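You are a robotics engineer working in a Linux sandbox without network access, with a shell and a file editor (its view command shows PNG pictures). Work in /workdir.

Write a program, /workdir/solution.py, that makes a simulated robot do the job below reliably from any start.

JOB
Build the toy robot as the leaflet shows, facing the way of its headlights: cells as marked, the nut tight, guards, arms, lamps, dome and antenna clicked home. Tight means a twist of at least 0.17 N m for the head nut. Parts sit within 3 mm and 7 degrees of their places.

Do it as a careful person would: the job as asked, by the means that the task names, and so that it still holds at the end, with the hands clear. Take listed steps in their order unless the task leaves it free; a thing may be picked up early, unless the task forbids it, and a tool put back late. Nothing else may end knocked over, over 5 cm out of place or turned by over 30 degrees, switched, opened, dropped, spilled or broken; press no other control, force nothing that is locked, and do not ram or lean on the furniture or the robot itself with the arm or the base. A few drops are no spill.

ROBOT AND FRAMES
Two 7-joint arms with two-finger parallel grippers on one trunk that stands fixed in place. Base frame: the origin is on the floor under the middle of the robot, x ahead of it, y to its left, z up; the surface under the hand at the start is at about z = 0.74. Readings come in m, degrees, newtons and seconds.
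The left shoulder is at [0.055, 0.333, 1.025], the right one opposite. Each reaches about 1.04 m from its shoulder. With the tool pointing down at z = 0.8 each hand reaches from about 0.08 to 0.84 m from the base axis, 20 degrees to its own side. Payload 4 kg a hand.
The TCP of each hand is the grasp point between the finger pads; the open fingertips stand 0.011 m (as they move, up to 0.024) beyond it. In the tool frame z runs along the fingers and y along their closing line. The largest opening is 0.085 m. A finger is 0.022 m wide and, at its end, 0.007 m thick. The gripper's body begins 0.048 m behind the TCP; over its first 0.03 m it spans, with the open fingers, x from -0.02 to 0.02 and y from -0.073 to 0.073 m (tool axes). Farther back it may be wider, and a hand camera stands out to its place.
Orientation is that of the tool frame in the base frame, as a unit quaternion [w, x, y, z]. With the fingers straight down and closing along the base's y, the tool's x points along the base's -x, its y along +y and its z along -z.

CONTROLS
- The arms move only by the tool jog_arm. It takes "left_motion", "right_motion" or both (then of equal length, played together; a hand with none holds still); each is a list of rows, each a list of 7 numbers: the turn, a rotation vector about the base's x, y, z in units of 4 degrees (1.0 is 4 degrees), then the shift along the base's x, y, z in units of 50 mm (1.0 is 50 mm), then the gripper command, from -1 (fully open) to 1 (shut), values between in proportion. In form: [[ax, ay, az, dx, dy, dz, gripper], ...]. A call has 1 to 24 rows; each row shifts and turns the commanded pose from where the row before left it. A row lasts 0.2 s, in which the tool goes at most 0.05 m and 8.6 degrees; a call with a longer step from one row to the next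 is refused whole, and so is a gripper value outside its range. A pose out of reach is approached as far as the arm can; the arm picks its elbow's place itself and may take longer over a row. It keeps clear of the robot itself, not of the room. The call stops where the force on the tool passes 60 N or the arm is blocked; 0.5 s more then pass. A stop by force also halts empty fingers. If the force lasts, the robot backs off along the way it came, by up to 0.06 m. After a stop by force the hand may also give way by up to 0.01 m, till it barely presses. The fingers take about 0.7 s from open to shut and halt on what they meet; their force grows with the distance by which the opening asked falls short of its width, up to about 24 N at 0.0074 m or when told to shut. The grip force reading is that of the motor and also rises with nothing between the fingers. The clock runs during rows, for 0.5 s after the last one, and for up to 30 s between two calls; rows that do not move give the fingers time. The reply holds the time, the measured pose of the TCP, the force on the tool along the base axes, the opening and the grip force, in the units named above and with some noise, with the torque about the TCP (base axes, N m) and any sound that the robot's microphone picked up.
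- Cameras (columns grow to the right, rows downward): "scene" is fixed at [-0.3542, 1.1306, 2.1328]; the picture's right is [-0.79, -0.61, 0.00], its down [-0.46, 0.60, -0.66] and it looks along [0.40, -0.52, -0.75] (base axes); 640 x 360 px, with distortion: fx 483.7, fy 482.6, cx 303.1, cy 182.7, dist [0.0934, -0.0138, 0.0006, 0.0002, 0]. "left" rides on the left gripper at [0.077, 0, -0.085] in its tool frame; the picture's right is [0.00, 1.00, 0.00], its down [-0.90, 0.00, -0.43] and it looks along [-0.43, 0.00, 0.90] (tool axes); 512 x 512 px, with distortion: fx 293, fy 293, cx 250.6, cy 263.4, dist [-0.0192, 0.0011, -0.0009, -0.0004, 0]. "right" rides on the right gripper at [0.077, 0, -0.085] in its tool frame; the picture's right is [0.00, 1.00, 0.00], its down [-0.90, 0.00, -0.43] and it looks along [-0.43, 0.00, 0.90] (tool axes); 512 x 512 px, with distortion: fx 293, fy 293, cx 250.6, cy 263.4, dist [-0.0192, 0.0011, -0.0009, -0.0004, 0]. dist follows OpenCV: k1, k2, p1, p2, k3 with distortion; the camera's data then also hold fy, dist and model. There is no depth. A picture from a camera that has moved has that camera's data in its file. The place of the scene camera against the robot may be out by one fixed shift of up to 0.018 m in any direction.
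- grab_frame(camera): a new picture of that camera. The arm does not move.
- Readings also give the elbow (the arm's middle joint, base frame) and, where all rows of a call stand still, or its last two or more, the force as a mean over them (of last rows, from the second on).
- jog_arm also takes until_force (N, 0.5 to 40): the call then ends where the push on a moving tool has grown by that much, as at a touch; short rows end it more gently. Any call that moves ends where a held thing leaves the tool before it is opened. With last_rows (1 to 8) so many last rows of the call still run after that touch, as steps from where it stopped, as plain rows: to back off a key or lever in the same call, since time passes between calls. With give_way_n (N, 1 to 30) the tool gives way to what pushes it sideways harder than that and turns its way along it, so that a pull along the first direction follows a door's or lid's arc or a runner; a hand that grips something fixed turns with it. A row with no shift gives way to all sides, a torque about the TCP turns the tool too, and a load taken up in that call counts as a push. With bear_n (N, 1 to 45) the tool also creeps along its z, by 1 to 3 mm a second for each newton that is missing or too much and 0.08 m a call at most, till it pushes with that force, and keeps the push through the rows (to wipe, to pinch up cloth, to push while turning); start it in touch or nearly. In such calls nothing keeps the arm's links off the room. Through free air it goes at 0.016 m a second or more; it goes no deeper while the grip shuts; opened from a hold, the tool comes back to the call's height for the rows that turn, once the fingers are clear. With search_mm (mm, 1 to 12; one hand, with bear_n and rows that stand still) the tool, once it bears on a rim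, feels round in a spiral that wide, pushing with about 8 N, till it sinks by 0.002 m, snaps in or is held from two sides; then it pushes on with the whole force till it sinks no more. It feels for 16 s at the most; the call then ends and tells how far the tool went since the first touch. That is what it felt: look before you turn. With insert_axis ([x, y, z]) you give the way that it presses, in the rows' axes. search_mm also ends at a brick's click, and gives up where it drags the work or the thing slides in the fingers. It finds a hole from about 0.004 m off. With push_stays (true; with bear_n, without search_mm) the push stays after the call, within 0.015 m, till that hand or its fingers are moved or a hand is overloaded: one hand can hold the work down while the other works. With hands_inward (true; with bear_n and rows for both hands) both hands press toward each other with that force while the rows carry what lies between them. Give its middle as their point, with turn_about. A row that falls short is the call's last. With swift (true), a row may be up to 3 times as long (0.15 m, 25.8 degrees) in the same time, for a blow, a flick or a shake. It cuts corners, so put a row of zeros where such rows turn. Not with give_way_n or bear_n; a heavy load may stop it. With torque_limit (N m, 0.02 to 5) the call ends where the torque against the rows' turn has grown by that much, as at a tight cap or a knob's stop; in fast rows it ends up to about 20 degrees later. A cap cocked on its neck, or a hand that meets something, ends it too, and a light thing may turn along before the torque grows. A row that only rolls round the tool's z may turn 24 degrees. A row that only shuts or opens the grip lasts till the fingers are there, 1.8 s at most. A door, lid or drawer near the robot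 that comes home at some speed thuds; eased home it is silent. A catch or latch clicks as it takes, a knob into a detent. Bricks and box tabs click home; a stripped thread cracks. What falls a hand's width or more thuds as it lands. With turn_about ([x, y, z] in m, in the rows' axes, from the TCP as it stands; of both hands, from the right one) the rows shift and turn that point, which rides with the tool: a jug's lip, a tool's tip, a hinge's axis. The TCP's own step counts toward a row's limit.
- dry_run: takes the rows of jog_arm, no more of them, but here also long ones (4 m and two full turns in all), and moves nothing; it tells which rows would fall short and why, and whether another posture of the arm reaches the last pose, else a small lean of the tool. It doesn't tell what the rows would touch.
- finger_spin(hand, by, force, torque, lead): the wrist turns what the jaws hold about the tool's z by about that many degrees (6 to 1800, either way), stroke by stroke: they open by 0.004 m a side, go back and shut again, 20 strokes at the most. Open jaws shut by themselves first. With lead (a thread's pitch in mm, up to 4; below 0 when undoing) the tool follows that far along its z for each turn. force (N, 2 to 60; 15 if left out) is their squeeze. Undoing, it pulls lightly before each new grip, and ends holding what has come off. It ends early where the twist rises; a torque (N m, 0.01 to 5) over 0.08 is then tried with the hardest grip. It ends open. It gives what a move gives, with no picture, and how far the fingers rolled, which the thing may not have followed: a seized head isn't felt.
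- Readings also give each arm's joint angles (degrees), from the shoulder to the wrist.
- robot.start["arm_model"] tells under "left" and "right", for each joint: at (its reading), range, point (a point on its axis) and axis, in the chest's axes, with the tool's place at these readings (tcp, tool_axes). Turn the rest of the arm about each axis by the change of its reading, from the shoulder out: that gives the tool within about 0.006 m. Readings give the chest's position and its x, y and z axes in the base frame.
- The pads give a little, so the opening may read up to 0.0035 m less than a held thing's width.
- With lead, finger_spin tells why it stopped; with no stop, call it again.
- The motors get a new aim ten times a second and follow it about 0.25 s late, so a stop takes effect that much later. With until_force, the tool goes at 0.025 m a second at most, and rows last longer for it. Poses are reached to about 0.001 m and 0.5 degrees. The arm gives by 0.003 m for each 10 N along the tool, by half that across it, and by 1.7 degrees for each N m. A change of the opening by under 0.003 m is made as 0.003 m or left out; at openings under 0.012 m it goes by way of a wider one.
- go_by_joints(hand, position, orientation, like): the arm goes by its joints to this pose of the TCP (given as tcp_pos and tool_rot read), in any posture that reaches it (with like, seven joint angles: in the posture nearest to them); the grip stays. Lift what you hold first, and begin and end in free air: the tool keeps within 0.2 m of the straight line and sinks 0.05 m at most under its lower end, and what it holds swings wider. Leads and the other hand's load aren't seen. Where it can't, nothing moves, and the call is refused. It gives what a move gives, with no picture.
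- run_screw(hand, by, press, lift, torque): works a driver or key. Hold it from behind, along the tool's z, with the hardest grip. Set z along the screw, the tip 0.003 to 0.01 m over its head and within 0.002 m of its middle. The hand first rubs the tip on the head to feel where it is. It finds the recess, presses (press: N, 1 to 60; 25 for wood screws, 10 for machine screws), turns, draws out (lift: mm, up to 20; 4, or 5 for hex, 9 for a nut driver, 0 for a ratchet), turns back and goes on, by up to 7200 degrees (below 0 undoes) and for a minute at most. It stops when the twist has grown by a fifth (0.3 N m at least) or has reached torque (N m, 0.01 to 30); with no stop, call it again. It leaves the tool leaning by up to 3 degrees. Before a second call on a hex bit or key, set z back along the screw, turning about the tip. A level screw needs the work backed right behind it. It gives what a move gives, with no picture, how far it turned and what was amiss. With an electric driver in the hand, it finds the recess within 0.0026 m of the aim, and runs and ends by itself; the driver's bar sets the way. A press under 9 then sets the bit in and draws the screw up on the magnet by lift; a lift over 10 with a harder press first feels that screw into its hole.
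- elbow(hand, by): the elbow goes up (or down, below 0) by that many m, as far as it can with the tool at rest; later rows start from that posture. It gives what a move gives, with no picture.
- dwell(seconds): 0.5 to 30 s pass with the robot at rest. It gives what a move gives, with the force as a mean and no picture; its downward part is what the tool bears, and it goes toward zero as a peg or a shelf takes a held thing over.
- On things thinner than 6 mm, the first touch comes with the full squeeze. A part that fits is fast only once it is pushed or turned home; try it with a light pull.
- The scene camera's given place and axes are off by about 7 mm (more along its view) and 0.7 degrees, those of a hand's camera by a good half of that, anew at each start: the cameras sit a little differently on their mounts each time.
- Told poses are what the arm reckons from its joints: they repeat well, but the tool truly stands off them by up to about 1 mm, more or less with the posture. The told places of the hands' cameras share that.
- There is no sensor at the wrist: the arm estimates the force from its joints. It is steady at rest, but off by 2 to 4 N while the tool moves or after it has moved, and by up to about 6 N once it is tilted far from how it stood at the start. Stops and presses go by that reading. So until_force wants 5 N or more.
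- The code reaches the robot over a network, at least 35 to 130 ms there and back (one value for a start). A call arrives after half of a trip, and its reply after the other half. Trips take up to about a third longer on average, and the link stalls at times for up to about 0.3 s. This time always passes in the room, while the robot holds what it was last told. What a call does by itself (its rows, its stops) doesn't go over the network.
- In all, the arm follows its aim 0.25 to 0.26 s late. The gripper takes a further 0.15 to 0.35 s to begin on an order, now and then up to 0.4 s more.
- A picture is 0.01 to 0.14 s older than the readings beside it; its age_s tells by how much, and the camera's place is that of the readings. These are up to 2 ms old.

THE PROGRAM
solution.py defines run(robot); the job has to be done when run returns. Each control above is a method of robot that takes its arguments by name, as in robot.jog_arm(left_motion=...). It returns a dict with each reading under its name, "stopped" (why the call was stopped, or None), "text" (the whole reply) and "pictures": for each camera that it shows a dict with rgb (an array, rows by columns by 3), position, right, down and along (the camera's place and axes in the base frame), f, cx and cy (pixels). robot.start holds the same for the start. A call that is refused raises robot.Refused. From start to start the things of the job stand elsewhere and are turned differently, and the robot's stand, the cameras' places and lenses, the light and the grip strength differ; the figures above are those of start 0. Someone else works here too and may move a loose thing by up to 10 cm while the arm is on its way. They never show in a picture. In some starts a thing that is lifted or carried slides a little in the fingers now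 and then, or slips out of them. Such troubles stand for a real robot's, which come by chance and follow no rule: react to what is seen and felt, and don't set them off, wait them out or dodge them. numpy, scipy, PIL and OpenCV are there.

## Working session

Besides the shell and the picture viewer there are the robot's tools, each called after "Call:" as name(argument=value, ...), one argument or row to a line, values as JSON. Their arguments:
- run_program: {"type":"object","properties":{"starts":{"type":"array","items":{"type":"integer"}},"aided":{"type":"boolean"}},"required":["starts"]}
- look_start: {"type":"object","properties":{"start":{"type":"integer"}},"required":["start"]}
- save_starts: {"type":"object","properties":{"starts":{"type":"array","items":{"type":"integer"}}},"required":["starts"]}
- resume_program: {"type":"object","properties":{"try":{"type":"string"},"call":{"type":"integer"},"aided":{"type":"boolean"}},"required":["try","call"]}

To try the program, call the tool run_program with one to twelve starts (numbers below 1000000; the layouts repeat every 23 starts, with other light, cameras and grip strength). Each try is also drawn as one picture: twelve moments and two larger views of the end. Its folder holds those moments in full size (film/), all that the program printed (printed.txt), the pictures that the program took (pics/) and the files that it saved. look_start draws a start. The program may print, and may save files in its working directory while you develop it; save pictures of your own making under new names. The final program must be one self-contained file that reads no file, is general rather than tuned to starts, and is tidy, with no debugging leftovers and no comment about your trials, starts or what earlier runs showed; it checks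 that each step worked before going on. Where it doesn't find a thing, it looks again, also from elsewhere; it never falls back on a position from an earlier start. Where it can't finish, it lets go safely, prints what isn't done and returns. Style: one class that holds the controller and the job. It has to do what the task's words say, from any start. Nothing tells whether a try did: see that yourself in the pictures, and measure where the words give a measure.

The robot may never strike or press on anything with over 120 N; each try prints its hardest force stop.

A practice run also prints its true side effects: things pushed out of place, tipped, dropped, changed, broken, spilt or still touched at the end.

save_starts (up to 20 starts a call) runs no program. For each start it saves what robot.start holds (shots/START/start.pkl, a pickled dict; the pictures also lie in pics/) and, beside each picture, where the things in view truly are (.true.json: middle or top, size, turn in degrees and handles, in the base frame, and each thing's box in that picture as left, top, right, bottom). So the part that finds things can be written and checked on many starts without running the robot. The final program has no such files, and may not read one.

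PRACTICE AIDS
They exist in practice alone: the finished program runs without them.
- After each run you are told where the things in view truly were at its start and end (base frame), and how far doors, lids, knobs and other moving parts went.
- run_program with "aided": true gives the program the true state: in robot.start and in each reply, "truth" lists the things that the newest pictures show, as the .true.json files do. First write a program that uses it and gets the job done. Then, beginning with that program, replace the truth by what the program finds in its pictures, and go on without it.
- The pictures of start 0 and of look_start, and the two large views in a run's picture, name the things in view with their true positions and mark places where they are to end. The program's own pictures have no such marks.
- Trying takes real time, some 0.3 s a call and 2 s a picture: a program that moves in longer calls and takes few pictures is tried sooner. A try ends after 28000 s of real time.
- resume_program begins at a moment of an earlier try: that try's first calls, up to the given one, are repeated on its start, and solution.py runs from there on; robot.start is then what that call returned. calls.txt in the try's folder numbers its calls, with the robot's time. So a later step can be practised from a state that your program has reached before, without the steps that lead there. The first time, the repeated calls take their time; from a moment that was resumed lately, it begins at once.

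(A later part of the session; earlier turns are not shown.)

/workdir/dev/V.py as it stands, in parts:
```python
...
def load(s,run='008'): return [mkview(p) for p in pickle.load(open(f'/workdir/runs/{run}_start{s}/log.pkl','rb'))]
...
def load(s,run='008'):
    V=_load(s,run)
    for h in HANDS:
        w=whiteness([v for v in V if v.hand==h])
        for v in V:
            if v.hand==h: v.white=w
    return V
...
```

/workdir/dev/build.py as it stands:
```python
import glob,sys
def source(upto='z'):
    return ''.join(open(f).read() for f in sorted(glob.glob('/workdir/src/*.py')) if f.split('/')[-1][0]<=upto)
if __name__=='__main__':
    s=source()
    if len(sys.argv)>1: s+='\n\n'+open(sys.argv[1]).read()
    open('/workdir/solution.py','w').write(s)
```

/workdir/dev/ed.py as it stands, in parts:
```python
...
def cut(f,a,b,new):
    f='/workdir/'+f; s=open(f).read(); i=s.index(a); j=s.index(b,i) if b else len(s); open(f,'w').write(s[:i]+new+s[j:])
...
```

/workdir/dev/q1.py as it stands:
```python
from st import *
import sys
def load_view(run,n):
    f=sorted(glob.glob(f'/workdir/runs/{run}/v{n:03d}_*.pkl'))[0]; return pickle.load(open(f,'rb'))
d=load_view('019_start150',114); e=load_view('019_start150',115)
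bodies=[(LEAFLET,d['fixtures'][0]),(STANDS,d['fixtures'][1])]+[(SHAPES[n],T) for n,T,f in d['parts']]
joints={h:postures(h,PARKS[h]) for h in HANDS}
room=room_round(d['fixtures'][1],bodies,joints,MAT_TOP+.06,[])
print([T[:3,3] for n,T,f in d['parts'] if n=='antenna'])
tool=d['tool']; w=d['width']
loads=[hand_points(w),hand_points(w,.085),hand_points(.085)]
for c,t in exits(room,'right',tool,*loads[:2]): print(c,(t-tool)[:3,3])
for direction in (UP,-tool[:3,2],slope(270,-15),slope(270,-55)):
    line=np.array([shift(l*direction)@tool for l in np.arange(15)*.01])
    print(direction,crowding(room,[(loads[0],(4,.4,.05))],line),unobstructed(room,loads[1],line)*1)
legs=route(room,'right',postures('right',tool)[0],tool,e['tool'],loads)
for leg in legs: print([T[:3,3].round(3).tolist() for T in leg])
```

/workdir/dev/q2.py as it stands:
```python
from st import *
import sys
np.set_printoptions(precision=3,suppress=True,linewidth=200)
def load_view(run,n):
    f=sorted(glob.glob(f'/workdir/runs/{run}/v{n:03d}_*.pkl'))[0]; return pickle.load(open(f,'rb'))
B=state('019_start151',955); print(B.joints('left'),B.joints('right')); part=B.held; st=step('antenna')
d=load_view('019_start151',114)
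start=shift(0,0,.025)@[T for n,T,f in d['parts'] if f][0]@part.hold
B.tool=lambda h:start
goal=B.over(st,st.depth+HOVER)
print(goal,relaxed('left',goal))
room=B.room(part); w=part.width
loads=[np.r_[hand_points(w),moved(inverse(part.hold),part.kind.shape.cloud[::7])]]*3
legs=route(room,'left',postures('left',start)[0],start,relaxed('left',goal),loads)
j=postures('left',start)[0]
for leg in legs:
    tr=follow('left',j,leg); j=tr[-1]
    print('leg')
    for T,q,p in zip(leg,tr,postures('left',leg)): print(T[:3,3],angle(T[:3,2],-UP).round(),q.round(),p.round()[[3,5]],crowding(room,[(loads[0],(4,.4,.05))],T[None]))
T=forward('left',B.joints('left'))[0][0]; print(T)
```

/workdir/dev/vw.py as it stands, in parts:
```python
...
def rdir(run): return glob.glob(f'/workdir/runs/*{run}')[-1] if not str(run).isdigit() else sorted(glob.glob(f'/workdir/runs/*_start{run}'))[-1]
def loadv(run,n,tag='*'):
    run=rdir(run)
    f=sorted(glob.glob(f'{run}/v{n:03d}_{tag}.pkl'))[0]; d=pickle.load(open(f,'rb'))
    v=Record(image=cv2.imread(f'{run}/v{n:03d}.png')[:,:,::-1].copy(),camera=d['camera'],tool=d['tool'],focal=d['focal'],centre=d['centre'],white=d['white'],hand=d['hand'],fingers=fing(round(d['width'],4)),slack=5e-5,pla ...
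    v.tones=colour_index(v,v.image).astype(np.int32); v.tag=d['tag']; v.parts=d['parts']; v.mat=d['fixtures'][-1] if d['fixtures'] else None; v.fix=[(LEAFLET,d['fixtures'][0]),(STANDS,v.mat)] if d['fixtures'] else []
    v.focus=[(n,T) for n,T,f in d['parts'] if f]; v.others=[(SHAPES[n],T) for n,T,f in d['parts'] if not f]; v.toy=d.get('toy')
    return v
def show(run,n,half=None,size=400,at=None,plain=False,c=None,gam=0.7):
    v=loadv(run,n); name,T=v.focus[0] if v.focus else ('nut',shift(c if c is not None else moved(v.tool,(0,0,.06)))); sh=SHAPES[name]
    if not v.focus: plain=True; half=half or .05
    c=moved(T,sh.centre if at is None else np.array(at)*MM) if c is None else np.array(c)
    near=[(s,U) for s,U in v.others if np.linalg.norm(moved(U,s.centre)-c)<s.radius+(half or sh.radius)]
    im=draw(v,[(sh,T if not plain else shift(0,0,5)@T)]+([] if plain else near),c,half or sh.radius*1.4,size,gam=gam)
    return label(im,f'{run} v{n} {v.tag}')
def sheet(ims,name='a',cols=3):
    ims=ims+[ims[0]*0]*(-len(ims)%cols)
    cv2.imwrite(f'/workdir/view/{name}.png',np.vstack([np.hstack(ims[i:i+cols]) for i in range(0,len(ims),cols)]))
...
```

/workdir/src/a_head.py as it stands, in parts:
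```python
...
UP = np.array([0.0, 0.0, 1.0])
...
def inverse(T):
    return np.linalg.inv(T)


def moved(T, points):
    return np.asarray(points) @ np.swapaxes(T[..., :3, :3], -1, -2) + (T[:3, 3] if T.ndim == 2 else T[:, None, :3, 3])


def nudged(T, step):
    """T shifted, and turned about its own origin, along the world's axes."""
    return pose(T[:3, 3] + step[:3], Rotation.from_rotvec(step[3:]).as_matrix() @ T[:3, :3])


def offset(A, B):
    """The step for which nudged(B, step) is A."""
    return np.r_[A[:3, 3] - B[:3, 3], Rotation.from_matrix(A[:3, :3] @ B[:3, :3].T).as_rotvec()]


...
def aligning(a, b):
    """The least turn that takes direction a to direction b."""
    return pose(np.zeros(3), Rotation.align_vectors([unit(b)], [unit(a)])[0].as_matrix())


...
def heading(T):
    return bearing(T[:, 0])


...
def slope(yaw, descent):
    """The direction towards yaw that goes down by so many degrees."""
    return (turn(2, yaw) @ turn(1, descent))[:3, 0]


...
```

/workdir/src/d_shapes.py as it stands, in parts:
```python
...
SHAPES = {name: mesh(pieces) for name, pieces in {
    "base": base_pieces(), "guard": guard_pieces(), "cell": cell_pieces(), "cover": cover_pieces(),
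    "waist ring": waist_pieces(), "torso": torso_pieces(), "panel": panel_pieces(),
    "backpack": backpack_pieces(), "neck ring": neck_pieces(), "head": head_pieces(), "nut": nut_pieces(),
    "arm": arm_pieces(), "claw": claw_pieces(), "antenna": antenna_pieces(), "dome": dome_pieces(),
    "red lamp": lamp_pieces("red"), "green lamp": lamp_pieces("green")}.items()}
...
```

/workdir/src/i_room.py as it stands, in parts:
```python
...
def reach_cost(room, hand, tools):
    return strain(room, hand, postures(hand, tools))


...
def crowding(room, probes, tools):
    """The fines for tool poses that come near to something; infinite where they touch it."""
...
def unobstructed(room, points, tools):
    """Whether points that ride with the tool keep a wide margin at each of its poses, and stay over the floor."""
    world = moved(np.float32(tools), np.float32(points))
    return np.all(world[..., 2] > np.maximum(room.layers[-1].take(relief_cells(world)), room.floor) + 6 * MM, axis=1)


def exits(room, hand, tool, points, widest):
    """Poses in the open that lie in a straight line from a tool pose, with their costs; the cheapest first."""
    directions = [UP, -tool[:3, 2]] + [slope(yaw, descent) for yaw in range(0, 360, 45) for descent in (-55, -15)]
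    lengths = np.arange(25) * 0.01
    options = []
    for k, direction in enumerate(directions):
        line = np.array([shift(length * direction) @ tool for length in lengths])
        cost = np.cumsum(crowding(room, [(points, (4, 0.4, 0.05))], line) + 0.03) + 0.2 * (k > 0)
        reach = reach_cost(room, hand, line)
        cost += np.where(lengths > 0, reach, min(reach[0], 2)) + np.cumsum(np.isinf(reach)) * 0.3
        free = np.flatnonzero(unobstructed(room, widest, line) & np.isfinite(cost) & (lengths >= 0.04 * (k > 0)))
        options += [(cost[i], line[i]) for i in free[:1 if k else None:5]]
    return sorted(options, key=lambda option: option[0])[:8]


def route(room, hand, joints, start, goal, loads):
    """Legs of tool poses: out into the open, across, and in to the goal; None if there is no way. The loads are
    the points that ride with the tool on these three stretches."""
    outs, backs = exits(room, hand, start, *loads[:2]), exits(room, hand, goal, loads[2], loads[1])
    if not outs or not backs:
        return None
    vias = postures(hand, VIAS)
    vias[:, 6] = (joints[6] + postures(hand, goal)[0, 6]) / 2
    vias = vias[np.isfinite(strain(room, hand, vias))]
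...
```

```bash
cd /workdir/dev; cp -r ../src ../old/src_019; cat ed.py; cat S.py; cat > e1.py <<'E'
from ed import *
cut(I,'def exits(','def route(','''def exits(room, hand, tool, points, widest):
    """Poses in the open that lie in a straight line from a tool pose, with their costs; the cheapest first. Upwards
    and backwards the tool may right itself, and brush what it is beside already; no line meets anything else."""
    righting, shares = offset(aligning(tool[:3, 2], -UP), np.eye(4))[3:], np.linspace(0, 1, 25)
    ways = [np.r_[0.24 * direction, part * righting] for direction in (UP, -tool[:3, 2]) for part in (0, 1)]
    ways += [np.r_[0.24 * slope(yaw, descent), 0, 0, 0] for yaw in range(0, 360, 45) for descent in (-55, -15)]
    options = []
    for k, way in enumerate(ways):
        line = np.array([nudged(tool, share * way) for share in shares])
        fines, reach = crowding(room, [(points, (4, 0.4, 0.05))], line), reach_cost(room, hand, line)
        meets = np.cumsum(fines >= 4) > np.cumsum(np.cumprod(fines >= 4) * ((shares == 0) | (k < 4)))
        cost = np.cumsum(fines + 0.03 + 0.3 * np.isinf(reach)) + 0.2 * (k > 0) + np.where(shares > 0, reach, min(reach[0], 2))
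        free = np.flatnonzero(unobstructed(room, widest, line) & np.isfinite(cost) & ~meets & (shares >= 0.16 * (k > 0)))
        options += [(cost[i], line[i]) for i in free[:1 if k else None:5]]
    return sorted(options, key=lambda option: option[0])[:8]


''')
E
python e1.py; python build.py dbg.py; ./py q1.py | head -8; ./py q2.py | tail -22
```

```text
def sub(f,a,b,n=1):
    f='/workdir/'+f; s=open(f).read(); assert s.count(a)>=1,(f,a); open(f,'w').write(s.replace(a,b) if n==0 else s.replace(a,b,n))
def cut(f,a,b,new):
    f='/workdir/'+f; s=open(f).read(); i=s.index(a); j=s.index(b,i) if b else len(s); open(f,'w').write(s[:i]+new+s[j:])
A,Bk,C,D,Er,F,G,H,I,J=['src/'+n+'.py' for n in 'a_head b_kin c_mesh d_shapes e_render f_colour g_fit h_find i_room j_job'.split()]
DBG='dev/dbg.py'
import sys,glob,os; sys.path.insert(0,'/workdir/dev')
os.environ.setdefault('OPENBLAS_NUM_THREADS','1')
import linecache
_src=''.join(open(_f).read() for _f in sorted(glob.glob('/workdir/src/*.py')))
_src=_src.replace('return Record(points=points[keep], normal','return Record(share=share[keep], edges=edges[edge][keep], points=points[keep], normal')
linecache.cache['SRC']=(len(_src),None,_src.splitlines(True),'SRC')
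exec(compile(_src,'SRC','exec'))
cv2.setNumThreads(1)
np.set_printoptions(precision=4,suppress=True,linewidth=160)
[array([0.4605, 0.0209, 0.8894])]
3.3959647630264485 [0.   0.   0.07]
[0. 0. 1.] [0.45 0.45 0.45 0.45 0.45 0.05 0.   0.   0.   0.   0.   0.   0.   0.   0.  ] [0 0 0 0 0 0 0 1 1 1 1 1 1 1 1]
[ 0.4925 -0.0004  0.8703] [0.45 0.45 0.45 0.05 0.05 0.   0.   0.   0.   0.   0.   0.   0.   0.   0.  ] [0 0 0 0 0 0 1 1 1 1 1 1 1 1 1]
[-0.     -0.9659  0.2588] [0.45 4.45 4.45 4.45 0.05 0.   0.   0.   0.   0.   0.   0.   0.   0.   0.  ] [0 0 0 0 0 0 0 0 0 0 1 1 1 1 1]
[-0.     -0.5736  0.8192] [0.45 4.45 4.45 4.45 4.45 0.45 0.   0.   0.   0.   0.   0.   0.   0.   0.  ] [0 0 0 0 0 0 0 0 1 1 1 1 1 1 1]
[[0.472, 0.021, 0.962], [0.472, 0.021, 0.97], [0.472, 0.021, 0.982], [0.472, 0.021, 0.993], [0.472, 0.021, 1.005], [0.472, 0.021, 1.017], [0.472, 0.021, 1.024], [0.472, 0.021, 1.028]]
[[0.471, 0.02, 1.03], [0.47, 0.019, 1.034], [0.467, 0.017, 1.04], [0.464, 0.015, 1.045], [0.46, 0.011, 1.05], [0.456, 0.008, 1.054], [0.451, 0.004, 1.058], [0.446, -0.001, 1.061], [0.44, -0.007, 1.063], [0.434, -0.013, 1.065], [0.427, -0.019, 1.066], [0.42, -0.026, 1.067], [0.413, -0.034, 1.067], [0.406, -0.042, 1.066], [0.401, -0.048, 1.065], [0.398, -0.051, 1.064]]
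[0.57  0.36  1.091] 3.0 [ 11.  31.  30.  59. -16.  96.  36.] [59. 94.] [0.]
[0.577 0.329 1.082] 5.0 [ 13.  34.  30.  56. -18.  98.  27.] [55. 96.] [0.]
[0.583 0.298 1.073] 8.0 [ 15.  37.  30.  53. -20. 101.  19.] [52. 99.] [0.]
[0.585 0.266 1.063] 10.0 [ 16.  40.  31.  50. -22. 104.  11.] [ 49. 101.] [0.]
[0.586 0.235 1.053] 13.0 [ 18.  42.  31.  47. -25. 106.   3.] [ 46. 103.] [0.]
[0.584 0.203 1.043] 15.0 [ 20.  45.  31.  44. -27. 109.  -6.] [ 43. 106.] [0.]
[0.579 0.172 1.033] 18.0 [ 22.  48.  31.  41. -29. 111. -14.] [ 40. 108.] [0.]
[0.575 0.152 1.026] 19.0 [ 23.  50.  31.  39. -31. 113. -20.] [ 38. 110.] [0.]
[0.572 0.141 1.022] 20.0 [ 24.  51.  31.  38. -31. 114. -23.] [ 37. 110.] [0.]
leg
[0.572 0.141 1.019] 21.0 [ 24.  51.  31.  38. -32. 114. -23.] [ 37. 110.] [0.]
[0.572 0.141 1.012] 21.0 [ 23.  52.  31.  38. -32. 114. -23.] [ 37. 110.] [0.]
[0.572 0.141 1.002] 22.0 [ 23.  53.  31.  38. -32. 114. -22.] [ 37. 110.] [0.]
[0.572 0.141 0.992] 24.0 [ 23.  54.  30.  38. -33. 114. -22.] [ 37. 110.] [0.]
[0.572 0.141 0.982] 25.0 [ 22.  55.  30.  38. -33. 114. -22.] [ 37. 110.] [0.]
[0.572 0.141 0.972] 26.0 [ 22.  56.  30.  38. -33. 114. -22.] [ 37. 110.] [0.05]
[0.572 0.141 0.966] 27.0 [ 21.  57.  29.  38. -34. 114. -22.] [ 37. 110.] [0.05]
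[0.572 0.141 0.962] 27.0 [ 21.  58.  29.  38. -34. 114. -22.] [ 37. 110.] [0.05]
[[ 0.871  0.271 -0.41   0.573]
 [ 0.245 -0.963 -0.117  0.135]
 [-0.426  0.001 -0.905  0.988]
 [ 0.     0.     0.     1.   ]]
```

```bash
cd /workdir/dev; ./py vw.py size=520 151:101,102,102p,111,112,120; grep -h "take antenna" ../runs/01[239]*/log.txt | cut -c1-110
```

```text
  take antenna right cost 2.4 lean 36/37 open 24 at [ 0.42 -0.42  0.75] up 1->1 tip [ 4.  0. 21.]
  take antenna left cost 2.2 lean 27/28 open 24 at [ 0.31 -0.24  0.75] up 0->1 tip [ 2.  0. 20.]
  take antenna right cost 3.8 lean 19/82 open 24 at [0.48 0.02 0.76] up 100->1 tip [-3.  0. 28.]
  take antenna left cost 2.4 lean 36/36 open 24 at [ 0.36 -0.3   0.75] up 0->0 tip [ 4.  0. 21.]
  take antenna right cost 2.4 lean 36/36 open 24 at [ 0.46 -0.34  0.75] up 0->0 tip [ 4.  0. 21.]
  take antenna left cost 2.7 lean 27/28 open 24 at [ 0.31 -0.34  0.75] up 0->1 tip [-5.  0. 20.]
  take antenna right cost 3.5 lean 9/8 open 21 at [ 0.31 -0.34  0.75] up 0->1 tip [ 1.  0. 81.]
  take antenna right cost 3.8 lean 9/8 open 21 at [ 0.31 -0.34  0.75] up 0->1 tip [-1.  0. 81.]
  take antenna right cost 3.3 lean 0/1 open 21 at [ 0.41 -0.35  0.75] up 0->1 tip [ 0.  0. 81.]
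  take antenna left cost 2.4 lean 36/37 open 24 at [ 0.31 -0.24  0.75] up 0->1 tip [-4.  0. 21.]
  take antenna right cost 2.4 lean 36/37 open 24 at [ 0.46 -0.4   0.75] up 1->1 tip [ 4.  0. 21.]
  take antenna right cost 3.4 lean 9/8 open 21 at [ 0.46 -0.3   0.75] up 0->1 tip [-1.  0. 81.]
  take antenna right cost 2.2 lean 27/28 open 24 at [ 0.36 -0.25  0.75] up 0->1 tip [ 2.  0. 20.]
  take antenna right cost 2.7 lean 27/28 open 24 at [ 0.31 -0.37  0.75] up 0->1 tip [ 2.  0. 20.]
  take antenna right cost 3.4 lean 9/9 open 21 at [ 0.41 -0.25  0.75] up 0->0 tip [ 1.  0. 81.]
  take antenna left cost 3.6 lean 27/27 open 24 at [ 0.41 -0.25  0.75] up 0->0 tip [ 1.  0. 22.]
  take antenna right cost 6.2 lean 2/90 open 21 at [ 0.42 -0.    0.76] up 92->0 tip [ 3.  0. 87.]
  take antenna right cost 2.7 lean 36/37 open 24 at [ 0.41 -0.34  0.75] up 0->1 tip [ 1.  0. 21.]
  take antenna right cost 4.1 lean 18/17 open 21 at [ 0.51 -0.34  0.75] up 0->1 tip [ 0.  0. 81.]
```

View /workdir/view/a.png

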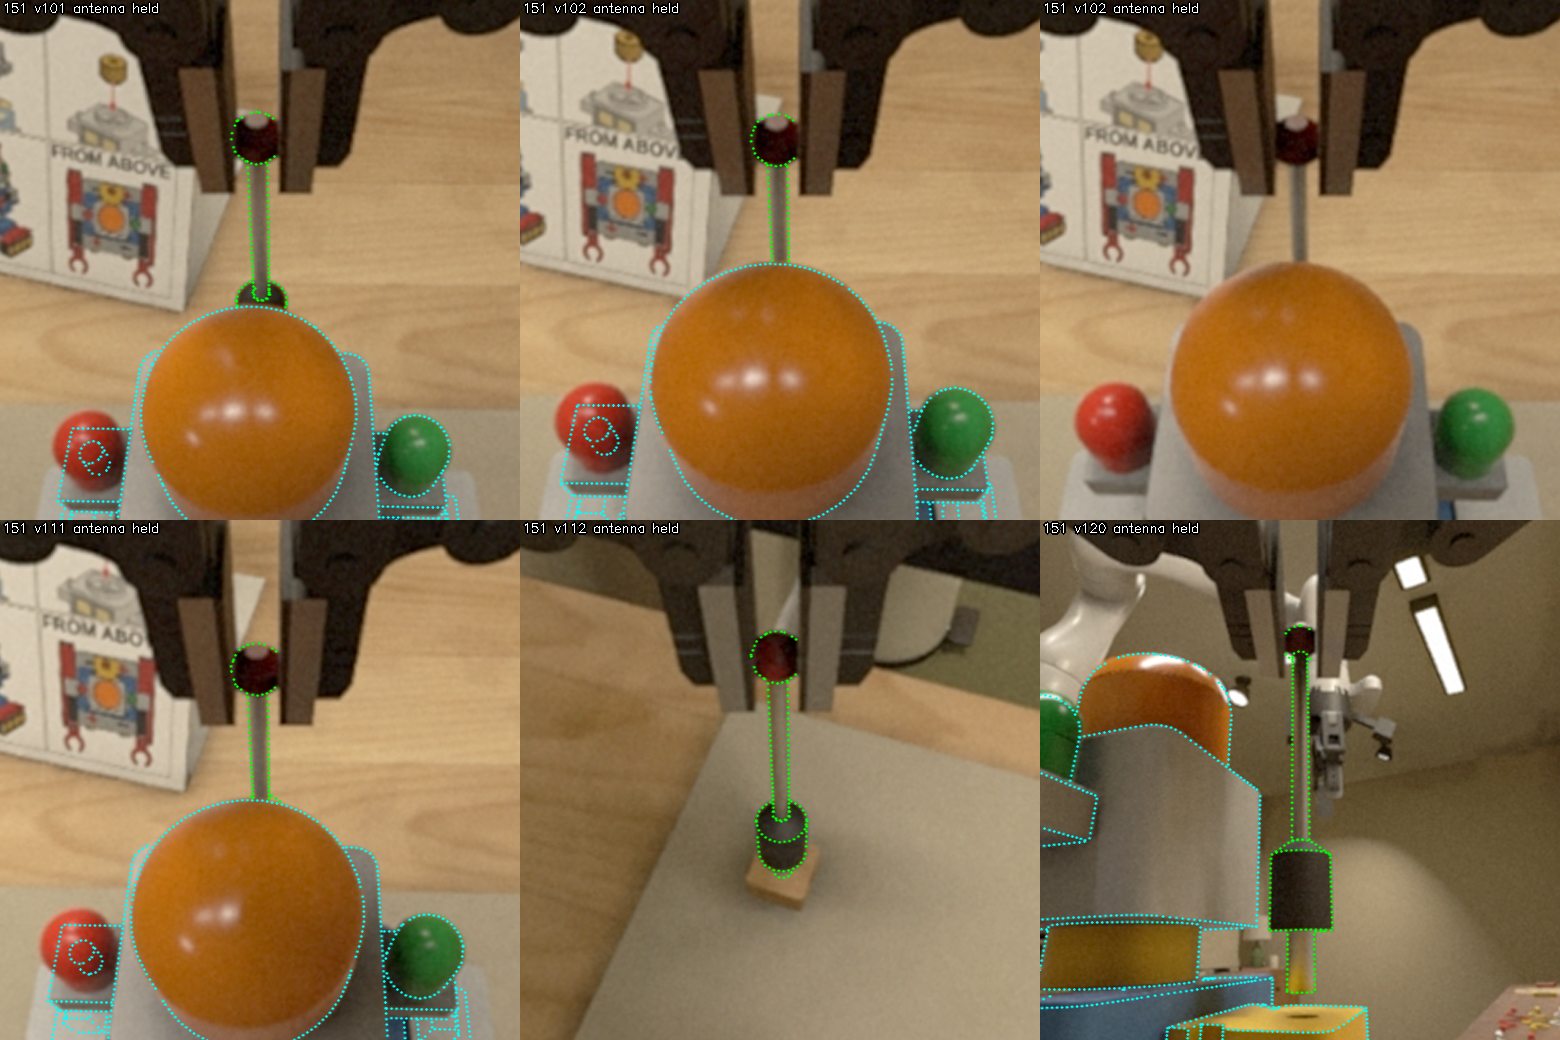

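```bash
cd /workdir/dev; for s in 146 150; do sed -n '/^== red lamp/,/SETBACK/p' ../runs/019_start$s/log.txt | cut -c1-130 | grep -v "touch F"| head -22; done; sed -n '/^== green lamp/,/SETBACK/p' ../runs/019_start155/log.txt | cut -c1-130 | grep -v "touch F" | head -40;  grep -h "take .* lamp" ../runs/01[39]*/log.txt | cut -c1-110 | grep -v "up [01]->"
```

```text
== red lamp  #821 t=1506 cpu=183 mb=333
  take red lamp left cost 2.7 lean 0/90 open 25 at [ 0.48 -0.07  0.76] up 90->0 tip [ 3.  0. 14.]
    v103 inspect [0.6 0.2 -0.1 | -0.3 1.4 -0.6] m=1.09 lead 2.4 3.3 plain 
  taken w=14.8/14.4
    v104 held [0.7 0.1 -5.1 | 0.1 0.4 -0.1] m=1.11 n=117
    v104 toy [-0.7 -0.3 1.3 | -0.2 0.0 0.3] m=0.89 parent [0.3 -0.7 -0.2 | -0.4 0.0 -0.9] m=0.87
  !! SETBACK RuntimeError('the red lamp has shifted too far in the fingers') ['place', 'insert', 'align']
== red lamp  #840 t=1540 cpu=185 mb=333
  SET DOWN red lamp [ 0.44 -0.08  0.76]
    v105 held [0.2 -0.1 -0.2 | 0.2 0.5 0.1] m=1.12 n=119
    v106 inspect [1.7 0.7 0.2 | -0.7 1.2 0.4] m=1.16 lead 2.8 plain 
  take red lamp left cost 3.2 lean 1/90 open 25 at [ 0.44 -0.08  0.76] up 91->0 tip [-3.  0. 14.]
    v107 inspect [-1.4 -1.2 -0.0 | -0.1 0.1 -0.4] m=1.16 lead 2.4 3.7 plain 
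  taken w=14.8/14.4
    v108 held [0.3 0.1 -1.6 | -0.0 -2.0 0.5] m=0.97 n=114
    v108 toy [0.3 -0.9 0.7 | 0.1 0.1 -0.7] m=1.00 parent [-0.4 -0.0 -0.0 | -0.1 -0.3 0.1] m=0.88
    v109 held [0.1 -0.0 -0.2 | 0.2 -1.1 -0.4] m=0.94 n=113
    v109 toy [-0.4 1.1 -1.2 | -0.0 0.0 0.2] m=0.94 parent [-0.0 0.4 -0.6 | 0.1 0.1 1.0] m=0.69
  lowered to 1.9 peck [0. 0. 0.] F [-0.6  5.5  8. ]
      #887 t=1613 jog_arm {'bear_n': 24}  F=[-1.5  7.4 23.6] z=954.0 w=14.8 | heard: snap
    v110 toy [0.4 -0.4 0.7 | 0.0 -0.0 -0.6] m=0.92 parent [-0.0 0.2 -0.1 | 0.1 -0.1 -0.0] m=0.90
  v110 CHECK red lamp home=True fast=True [0.2 -1.0 2.5 | 0.1 0.3 -0.0] m=1.15 lead 5.6 ev 891
== red lamp  #736 t=1352 cpu=128 mb=291
  take red lamp left cost 4.3 lean 18/72 open 25 at [ 0.32 -0.26  0.76] up 90->0 tip [ 3.  0. 11.]
    v93 inspect [0.6 0.0 -0.0 | -0.0 0.0 0.7] m=1.07 lead 1.7 3.0 plain 
  taken w=14.8/14.4
    v94 held [-0.3 -0.0 -1.9 | -0.0 1.3 0.6] m=0.99 n=114
    v94 toy [-0.3 1.2 1.0 | -0.1 0.1 0.0] m=0.84 parent [-0.4 -0.4 -0.3 | -0.4 0.1 0.1] m=0.81
    v95 held [0.1 0.0 -0.3 | -0.2 2.1 0.6] m=0.96 n=114
    v95 toy [-0.3 -0.4 -0.3 | 0.0 -0.0 0.2] m=0.84 parent [-0.1 -0.3 0.0 | 0.1 0.2 -0.4] m=0.78
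  lowered to 9.0 peck [0. 0. 0.] F [-0.5  0.   2.3]
    v96 held [0.2 0.0 -0.2 | -0.1 -0.1 0.4] m=0.94 n=104
    v96 toy [-0.4 -0.3 0.1 | 0.1 0.1 0.1] m=0.84 parent [0.1 -0.1 0.1 | 0.2 0.1 -0.3] m=0.82
  lowered to 8.6 peck [0. 0. 0.] F [-0.3  0.5  0.3]
    v97 held [-0.1 -0.0 0.1 | -0.0 -0.2 0.2] m=0.95 n=113
    v97 toy [-0.0 -0.2 0.0 | -0.0 -0.1 -0.1] m=0.82 parent [-0.0 0.2 0.1 | 0.2 0.1 0.1] m=0.83
  lowered to 8.6 peck [ 0.9  0.  15. ] F [-1.5 -0.8  1.6]
    v98 held [0.1 0.0 -0.1 | 0.0 0.6 -0.1] m=1.00 n=106
    v98 toy [0.5 -0.0 0.2 | 0.0 -0.0 -0.4] m=0.80 parent [0.1 -0.0 0.1 | 0.2 -0.2 0.2] m=0.86
  lowered to 8.5 peck [ -0.9   0.  -15. ] F [-0.1 -0.5  0.8]
    v99 held [0.0 -0.0 -0.0 | 0.0 -0.0 0.0] m=0.95 n=112
    v99 toy [-0.0 -0.1 -0.0 | -0.1 -0.1 0.1] m=0.77 parent [0.2 0.3 -0.1 | -0.2 -0.1 0.1] m=0.85
  lowered to 8.4 peck [  0.    0.9 -15. ] F [-0.5  3.3  0.7]
    v100 held [-0.1 -0.0 0.0 | 0.0 0.5 -0.2] m=0.99 n=108
== green lamp  #757 t=1402 cpu=163 mb=304
  take green lamp right cost 4.8 lean 9/81 open 25 at [0.41 0.03 0.76] up 90->0 tip [ 3.  0. 14.]
    v92 inspect [-0.3 0.6 -0.0 | 0.0 0.0 -0.0] m=1.07 lead 2.1 4.4 plain 
  taken w=14.8/14.4
    v93 held [-0.7 0.0 0.6 | 0.2 -1.2 -0.9] m=1.00 n=119
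    v93 toy [0.1 -0.2 -0.0 | -0.4 -0.2 -0.6] m=0.77 parent [0.0 -0.1 -0.0 | -0.3 0.2 0.6] m=0.84
    v94 held [-0.3 -0.0 0.5 | -0.0 1.1 0.6] m=0.97 n=114
    v94 toy [-0.2 0.5 0.2 | 0.3 -0.0 -0.0] m=0.80 parent [0.3 -0.5 -0.2 | 0.1 -0.0 0.1] m=0.73
  lowered to 10.3 peck [0. 0. 0.] F [-1.6 -3.3 -0.2]
    v95 held [0.1 -0.1 0.1 | -0.1 0.7 1.6] m=0.96 n=116
    v95 toy [0.1 0.0 -0.0 | -0.0 -0.0 -0.1] m=0.81 parent [0.1 -0.1 -0.0 | 0.1 -0.1 0.2] m=0.71
  lowered to 9.9 peck [0. 0. 0.] F [-0.6 -1.2  0.2]
    v96 held [0.1 -0.0 -0.1 | 0.1 1.4 -0.1] m=0.99 n=115
    v96 toy [-0.1 -0.2 0.1 | -0.1 0.0 0.0] m=0.82 parent [-0.0 -0.0 -0.1 | 0.0 -0.1 -0.0] m=0.76
  lowered to 10.1 peck [ 0.9  0.  15. ] F [-0.7 -3.5  2. ]
    v97 held [-0.0 0.1 -0.0 | -0.0 -0.2 -0.5] m=0.97 n=116
    v97 toy [-0.2 0.1 0.1 | 0.1 0.2 -0.1] m=0.82 parent [-0.1 -0.2 -0.1 | -0.0 0.0 -0.1] m=0.69
  lowered to 10.0 peck [ -0.9   0.  -15. ] F [-1.5 -2.2  0.7]
    v98 held [0.1 0.1 -0.3 | 0.0 -0.2 -0.3] m=0.99 n=113
    v98 toy [0.2 0.0 -0.0 | -0.1 -0.1 0.1] m=0.80 parent [-0.1 0.1 -0.1 | 0.0 -0.1 -0.1] m=0.70
  lowered to 10.0 peck [  0.    0.9 -15. ] F [1.1 0.1 0.8]
    v99 held [-0.1 -0.0 0.2 | -0.1 0.2 0.2] m=0.96 n=114
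    v99 toy [-0.1 0.0 0.1 | 0.1 0.1 -0.0] m=0.84 parent [-0.1 0.1 -0.1 | -0.1 -0.2 0.1] m=0.74
  lowered to 9.7 peck [ 0.  -0.9 15. ] F [ 0.6 -2.5  1.2]
    v100 held [0.0 -0.0 -0.0 | 0.0 0.1 0.0] m=0.95 n=115
    v100 toy [-0.4 -0.1 -0.0 | 0.0 0.0 -0.0] m=0.84 parent [-0.0 0.0 -0.0 | 0.0 -0.1 -0.0] m=0.74
  lowered to 10.1 peck [0.9 0.9 0. ] F [ 0.2 -1.9  3.3]
    v101 held [0.0 0.0 -0.1 | -0.0 0.0 -0.1] m=0.99 n=112
    v101 toy [0.1 -0.0 0.2 | -0.1 0.0 0.0] m=0.83 parent [0.1 -0.2 0.0 | 0.1 0.1 -0.1] m=0.70
  lowered to 9.9 peck [-0.9 -0.9  0. ] F [-0.7 -2.6  1.2]
    v102 held [0.1 -0.0 -0.1 | 0.0 0.1 0.1] m=1.00 n=114
    v102 toy [0.2 0.0 0.0 | -0.0 -0.0 0.0] m=0.83 parent [-0.0 -0.1 0.0 | 0.0 0.0 0.1] m=0.71
  lowered to 9.8 peck [ 0.9 -0.9  0. ] F [ 0.7 -2.7  2.1]
    v103 held [0.2 -0.0 -0.2 | -0.1 0.3 -0.1] m=0.99 n=108
    v103 toy [0.0 -0.1 -0.2 | 0.0 0.0 0.0] m=0.83 parent [-0.0 -0.0 -0.0 | 0.1 -0.1 -0.1] m=0.74
  lowered to 9.6 peck [-0.9  0.9  0. ] F [ 0.  -0.3  1.1]
  !! SETBACK RuntimeError('the green lamp did not go in') ['place', 'insert']
== green lamp  #876 t=1523 cpu=170 mb=304
  SET DOWN green lamp [ 0.39 -0.03  0.75]
    v104 held [0.9 0.0 -2.5 | 0.1 -6.5 -0.3] m=1.00 n=117
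  take green lamp left cost 7.5 lean 46/45 open 25 at [0.34 0.23 0.76] up 91->0 tip [3. 0. 3.]
  take red lamp right cost 8.0 lean 0/0 open 25 at [0.27 0.19 0.75] up 90->90 tip [-6. -5. 10.]
  take red lamp right cost 4.3 lean 9/81 open 25 at [ 0.36 -0.04  0.76] up 90->0 tip [-3.  0. 14.]
  take green lamp left cost 5.4 lean 63/27 open 25 at [ 0.66 -0.12  0.76] up 90->0 tip [-6.  0.  4.]
  take red lamp right cost 3.0 lean 3/91 open 25 at [ 0.52 -0.22  0.76] up 87->1 tip [ 3.  0. 12.]
  take green lamp left cost 7.2 lean 0/72 open 25 at [ 0.24 -0.31  0.76] up 90->18 tip [-3.  0. 16.]
  take red lamp left cost 3.0 lean 1/90 open 25 at [ 0.29 -0.19  0.76] up 89->0 tip [ 3.  0. 12.]
  take green lamp right cost 4.3 lean 8/81 open 25 at [ 0.46 -0.08  0.76] up 89->0 tip [-3.  0. 14.]
  take green lamp left cost 2.1 lean 3/0 open 25 at [0.49 0.21 0.75] up 3->0 tip [-4.  0.  3.]
  take red lamp right cost 7.1 lean 35/54 open 25 at [0.32 0.01 0.75] up 89->0 tip [0. 0. 4.]
  take red lamp right cost 2.1 lean 5/0 open 25 at [0.5  0.21 0.75] up 5->0 tip [-4.  0.  3.]
  take green lamp left cost 6.6 lean 25/63 open 25 at [0.42 0.23 0.76] up 88->0 tip [-2.  0.  5.]
  take green lamp right cost 5.2 lean 8/63 open 20 at [ 0.68 -0.17  0.75] up 89->18 tip [-5.  0. 13.]
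  take red lamp right cost 3.9 lean 0/90 open 20 at [0.37 0.21 0.75] up 90->0 tip [ 3.  0. 12.]
  take green lamp right cost 8.0 lean 54/36 open 25 at [0.47 0.09 0.76] up 90->0 tip [5. 0. 3.]
  take red lamp left cost 2.7 lean 0/90 open 25 at [ 0.48 -0.07  0.76] up 90->0 tip [ 3.  0. 14.]
  take red lamp left cost 3.2 lean 1/90 open 25 at [ 0.44 -0.08  0.76] up 91->0 tip [-3.  0. 14.]
  take green lamp left cost 3.4 lean 8/81 open 25 at [ 0.53 -0.15  0.76] up 89->0 tip [ 3.  0. 14.]
  take red lamp right cost 4.3 lean 17/71 open 25 at [0.36 0.38 0.76] up 89->1 tip [ 3.  0. 11.]
  take green lamp right cost 3.6 lean 8/81 open 25 at [0.5  0.14 0.76] up 89->0 tip [ 3.  0. 14.]
  take red lamp left cost 4.3 lean 18/72 open 25 at [ 0.32 -0.26  0.76] up 90->0 tip [ 3.  0. 11.]
  take green lamp right cost 3.9 lean 27/90 open 25 at [0.32 0.07 0.75] up 63->0 tip [ 3.  0. 14.]
  take green lamp right cost 5.2 lean 9/51 open 25 at [0.32 0.07 0.75] up 90->30 tip [2. 0. 6.]
  take red lamp left cost 4.4 lean 1/90 open 20 at [0.41 0.28 0.76] up 89->0 tip [ 3.  0. 12.]
  take green lamp right cost 4.8 lean 9/81 open 25 at [0.41 0.03 0.76] up 90->0 tip [ 3.  0. 14.]
  take red lamp left cost 5.3 lean 17/72 open 25 at [0.49 0.28 0.76] up 89->0 tip [ 3.  0. 11.]
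  take green lamp left cost 6.4 lean 9/69 open 25 at [ 0.59 -0.08  0.76] up 90->30 tip [-3.  0.  4.]
  take red lamp right cost 6.2 lean 10/63 open 20 at [0.41 0.31 0.75] up 91->18 tip [-2.  0.  4.]
```

```bash
cd /workdir/dev; cat > q3.py <<'E'
from vw import *
ims=[show(r,n,half=.03,size=520,plain=p) for r,n,p in (('150',95,0),('150',96,0),('150',96,1),('155',94,0),('155',96,0),('155',96,1))]
sheet(ims,'a',3)
for r,n in (('150',96),('155',96)):
    v=loadv(r,n); name,T=v.focus[0]; head=v.toy['head']
    print(inverse(head)@v.tool, inverse(head)@T, sep='\n')
    d=pickle.load(open(glob.glob(rdir(r)+f'/v{n:03d}_*.pkl')[0],'rb')); print([(t['name'],t['centre'],t.get('tilt'),t.get('yaw')) for t in d['truth'] if 'lamp' in t['name'] or 'robot head' in t['name']]); print(moved(T,SHAPES[name].centre),moved(head,SHAPES['head'].centre),heading(head))
E
./py q3.py; grep -n "lamp" ../src/d_shapes.py; grep -n -A14 "def head" ../src/d_shapes.py
```

```text
[[-0.039  -0.966   0.2555 -0.0056]
 [-0.2498  0.257   0.9336 -0.0533]
 [-0.9675 -0.0274 -0.2513  0.0506]
 [ 0.      0.      0.      1.    ]]
[[ 0.2589 -0.9659  0.0012 -0.0007]
 [ 0.9659  0.2589 -0.0039 -0.0359]
 [ 0.0034  0.0021  1.      0.0337]
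 [ 0.      0.      0.      1.    ]]
[('robot head', [0.417, 0.02, 0.942], 0, -90.0), ('red ear lamp', [0.417, 0.054, 0.964], 3, 66.0)]
[0.4177 0.055  0.9647] [0.4174 0.0191 0.9432] -179.6178798160179
[[-0.0588  0.9654  0.2542 -0.0054]
 [ 0.1358  0.26   -0.956   0.0573]
 [-0.989  -0.0217 -0.1464  0.0509]
 [ 0.      0.      0.      1.    ]]
[[ 0.2558  0.9667  0.0076 -0.0001]
 [-0.9664  0.2559 -0.0228  0.0366]
 [-0.024  -0.0015  0.9997  0.0344]
 [ 0.      0.      0.      1.    ]]
[('robot head', [0.567, 0.044, 0.942], 0, -132.0)]
[0.543  0.0175 0.9648] [0.567  0.0449 0.9428] 138.49508212333473
140:def lamp_pieces(colour):
179:    "red lamp": lamp_pieces("red"), "green lamp": lamp_pieces("green")}.items()}
96:def head_pieces():
97-    hole, wall = oblong(5.4, 5.4), oblong(23, 27, 5)
98-    top, rim, ear = 37.9, 43.8, 23.2
99-    pieces = stack("grey", (hole, 0), (wall, 0), (wall, top), (hole, top), hollow=True)
100-    pieces += turned("grey", (14.4, top), (17.3, top), (17.3, rim), (14.4, rim), hollow=True)
101-    side = block("grey", (-8.8, 8.8), (27, 45), (14, ear))
102-    side += placed(shift(0, 36.9, 0), turned("steel", (2.6, ear), (2.6, 31.2), count=12))
103-    side += block("gold", (23, 23 + 0.2), (4, 17.5), (19.5, 30))
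104-    return pieces + mirrored(side) + block("black", (23, 23 + 0.1), (-22.8, 22.8), (4, 34))
105-
106-
107-def nut_pieces():
108-    r, step = 12.3, 3.2
109-    return turned("brass", (8.7, 0), (8.7, step), (r, step), (r, 17.3)) + bore(3, -0.2, 17.5)
110-
```

View /workdir/view/a.png

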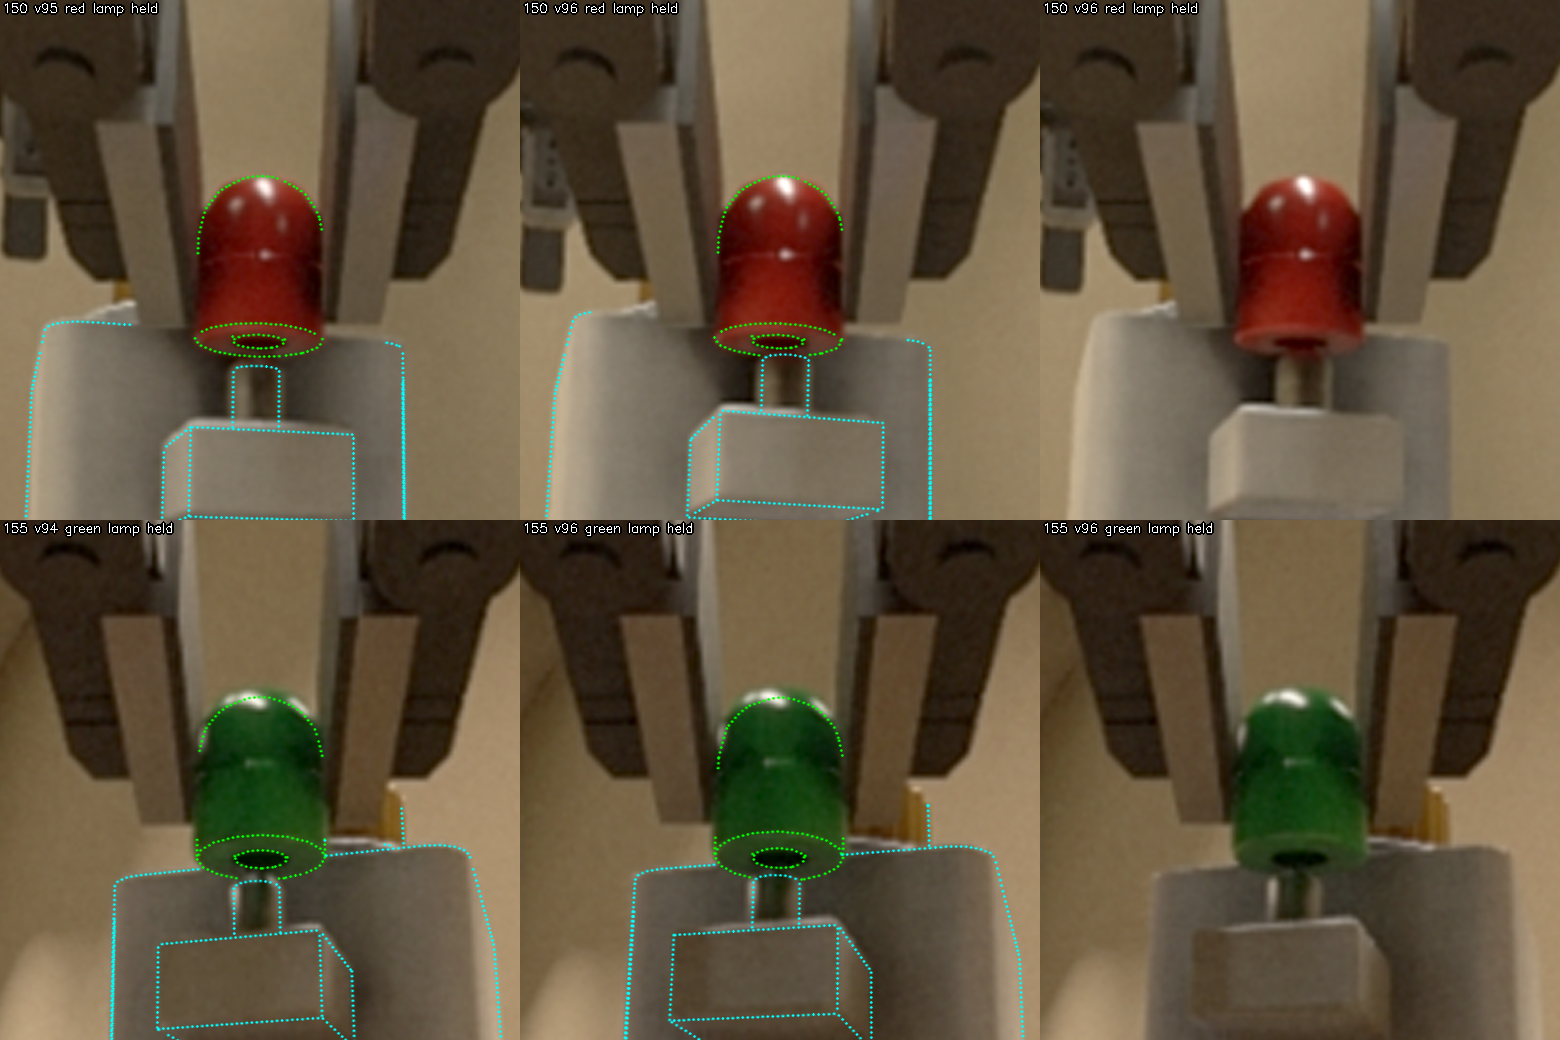

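```bash
cd /workdir/runs; python - <<'E'
import glob,re,collections
C=collections.Counter()
for f in sorted(glob.glob('01[1239]*/log.txt')):
    t=open(f).read()
    for b in re.split(r'(?m)^(?===)',t):
        L=re.findall(r'lowered to (\S+)',b)
        if L: C[len(L)]+=1
        if len(L)>2:
            tk=re.findall(r'take (.*?) open',b)
            print(f.split('/')[0],b.split('\n')[0][:18],tk[-1:],' '.join(L),'FAIL' if 'SETBACK' in b else '')
print(C)
E
```

```text
011_start69 == panel  #561 t=8 ['panel right cost 4.2 lean 18/18'] 38.1 37.5 37.4 20.1 
011_start80 == antenna  #1383  ['antenna right cost 2.7 lean 1/91'] 13.0 13.2 2.3 
011_start81 == torso  #307 t=5 ['torso right cost 1.7 lean 9/9'] 116.2 114.7 -0.1 
011_start81 == panel  #446 t=7 ['panel left cost 3.9 lean 18/18'] 23.8 23.1 22.1 
011_start81 == head  #555 t=84 ['head left cost 0.2 lean 0/0'] 20.8 19.8 21.3 20.6 20.6 18.5 18.4 7.2 8.4 7.3 FAIL
011_start81 == head  #678 t=98 ['head right cost 0.2 lean 0/0'] 11.8 12.9 12.0 13.6 13.0 13.3 12.1 13.3 12.9 13.4 FAIL
011_start81 == head  #816 t=11 ['head right cost 0.2 lean 1/0'] 13.2 14.1 14.3 14.9 13.7 13.9 13.8 14.7 13.3 13.8 FAIL
011_start81 == dome  #1433 t=2 ['dome left cost 0.9 lean 1/0'] 6.5 7.1 7.6 2.2 
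012_start110 == left guard  #39 ['guard left cost 2.0 lean 9/9'] 7.8 5.8 1.3 
012_start110 == panel  #385 t=7 ['panel left cost 3.9 lean 18/18'] 35.5 35.7 36.3 35.7 36.4 36.3 36.3 36.4 36.4 35.8 FAIL
012_start113 == left arm  #460  ['arm right cost 3.0 lean 1/0'] 12.9 13.2 14.4 3.4 
013_start122 == antenna  #887 t ['antenna right cost 2.4 lean 36/36'] 11.2 11.2 0.2 
013_start125 == antenna  #890 t ['antenna right cost 3.5 lean 9/8'] 11.0 10.7 10.5 10.2 9.9 10.2 9.8 9.7 9.7 9.7 FAIL
019_start150 == red lamp  #736  ['red lamp left cost 4.3 lean 18/72'] 9.0 8.6 8.6 8.5 8.4 FAIL
019_start151 == antenna  #803 t ['antenna right cost 3.4 lean 9/9'] 11.3 11.0 11.2 10.9 11.0 10.8 10.8 11.1 11.3 11.3 FAIL
019_start155 == green lamp  #75 ['green lamp right cost 4.8 lean 9/81'] 10.3 9.9 10.1 10.0 10.0 9.7 10.1 9.9 9.8 9.6 FAIL
Counter({1: 450, 2: 23, 10: 7, 3: 5, 4: 3, 5: 1})
```

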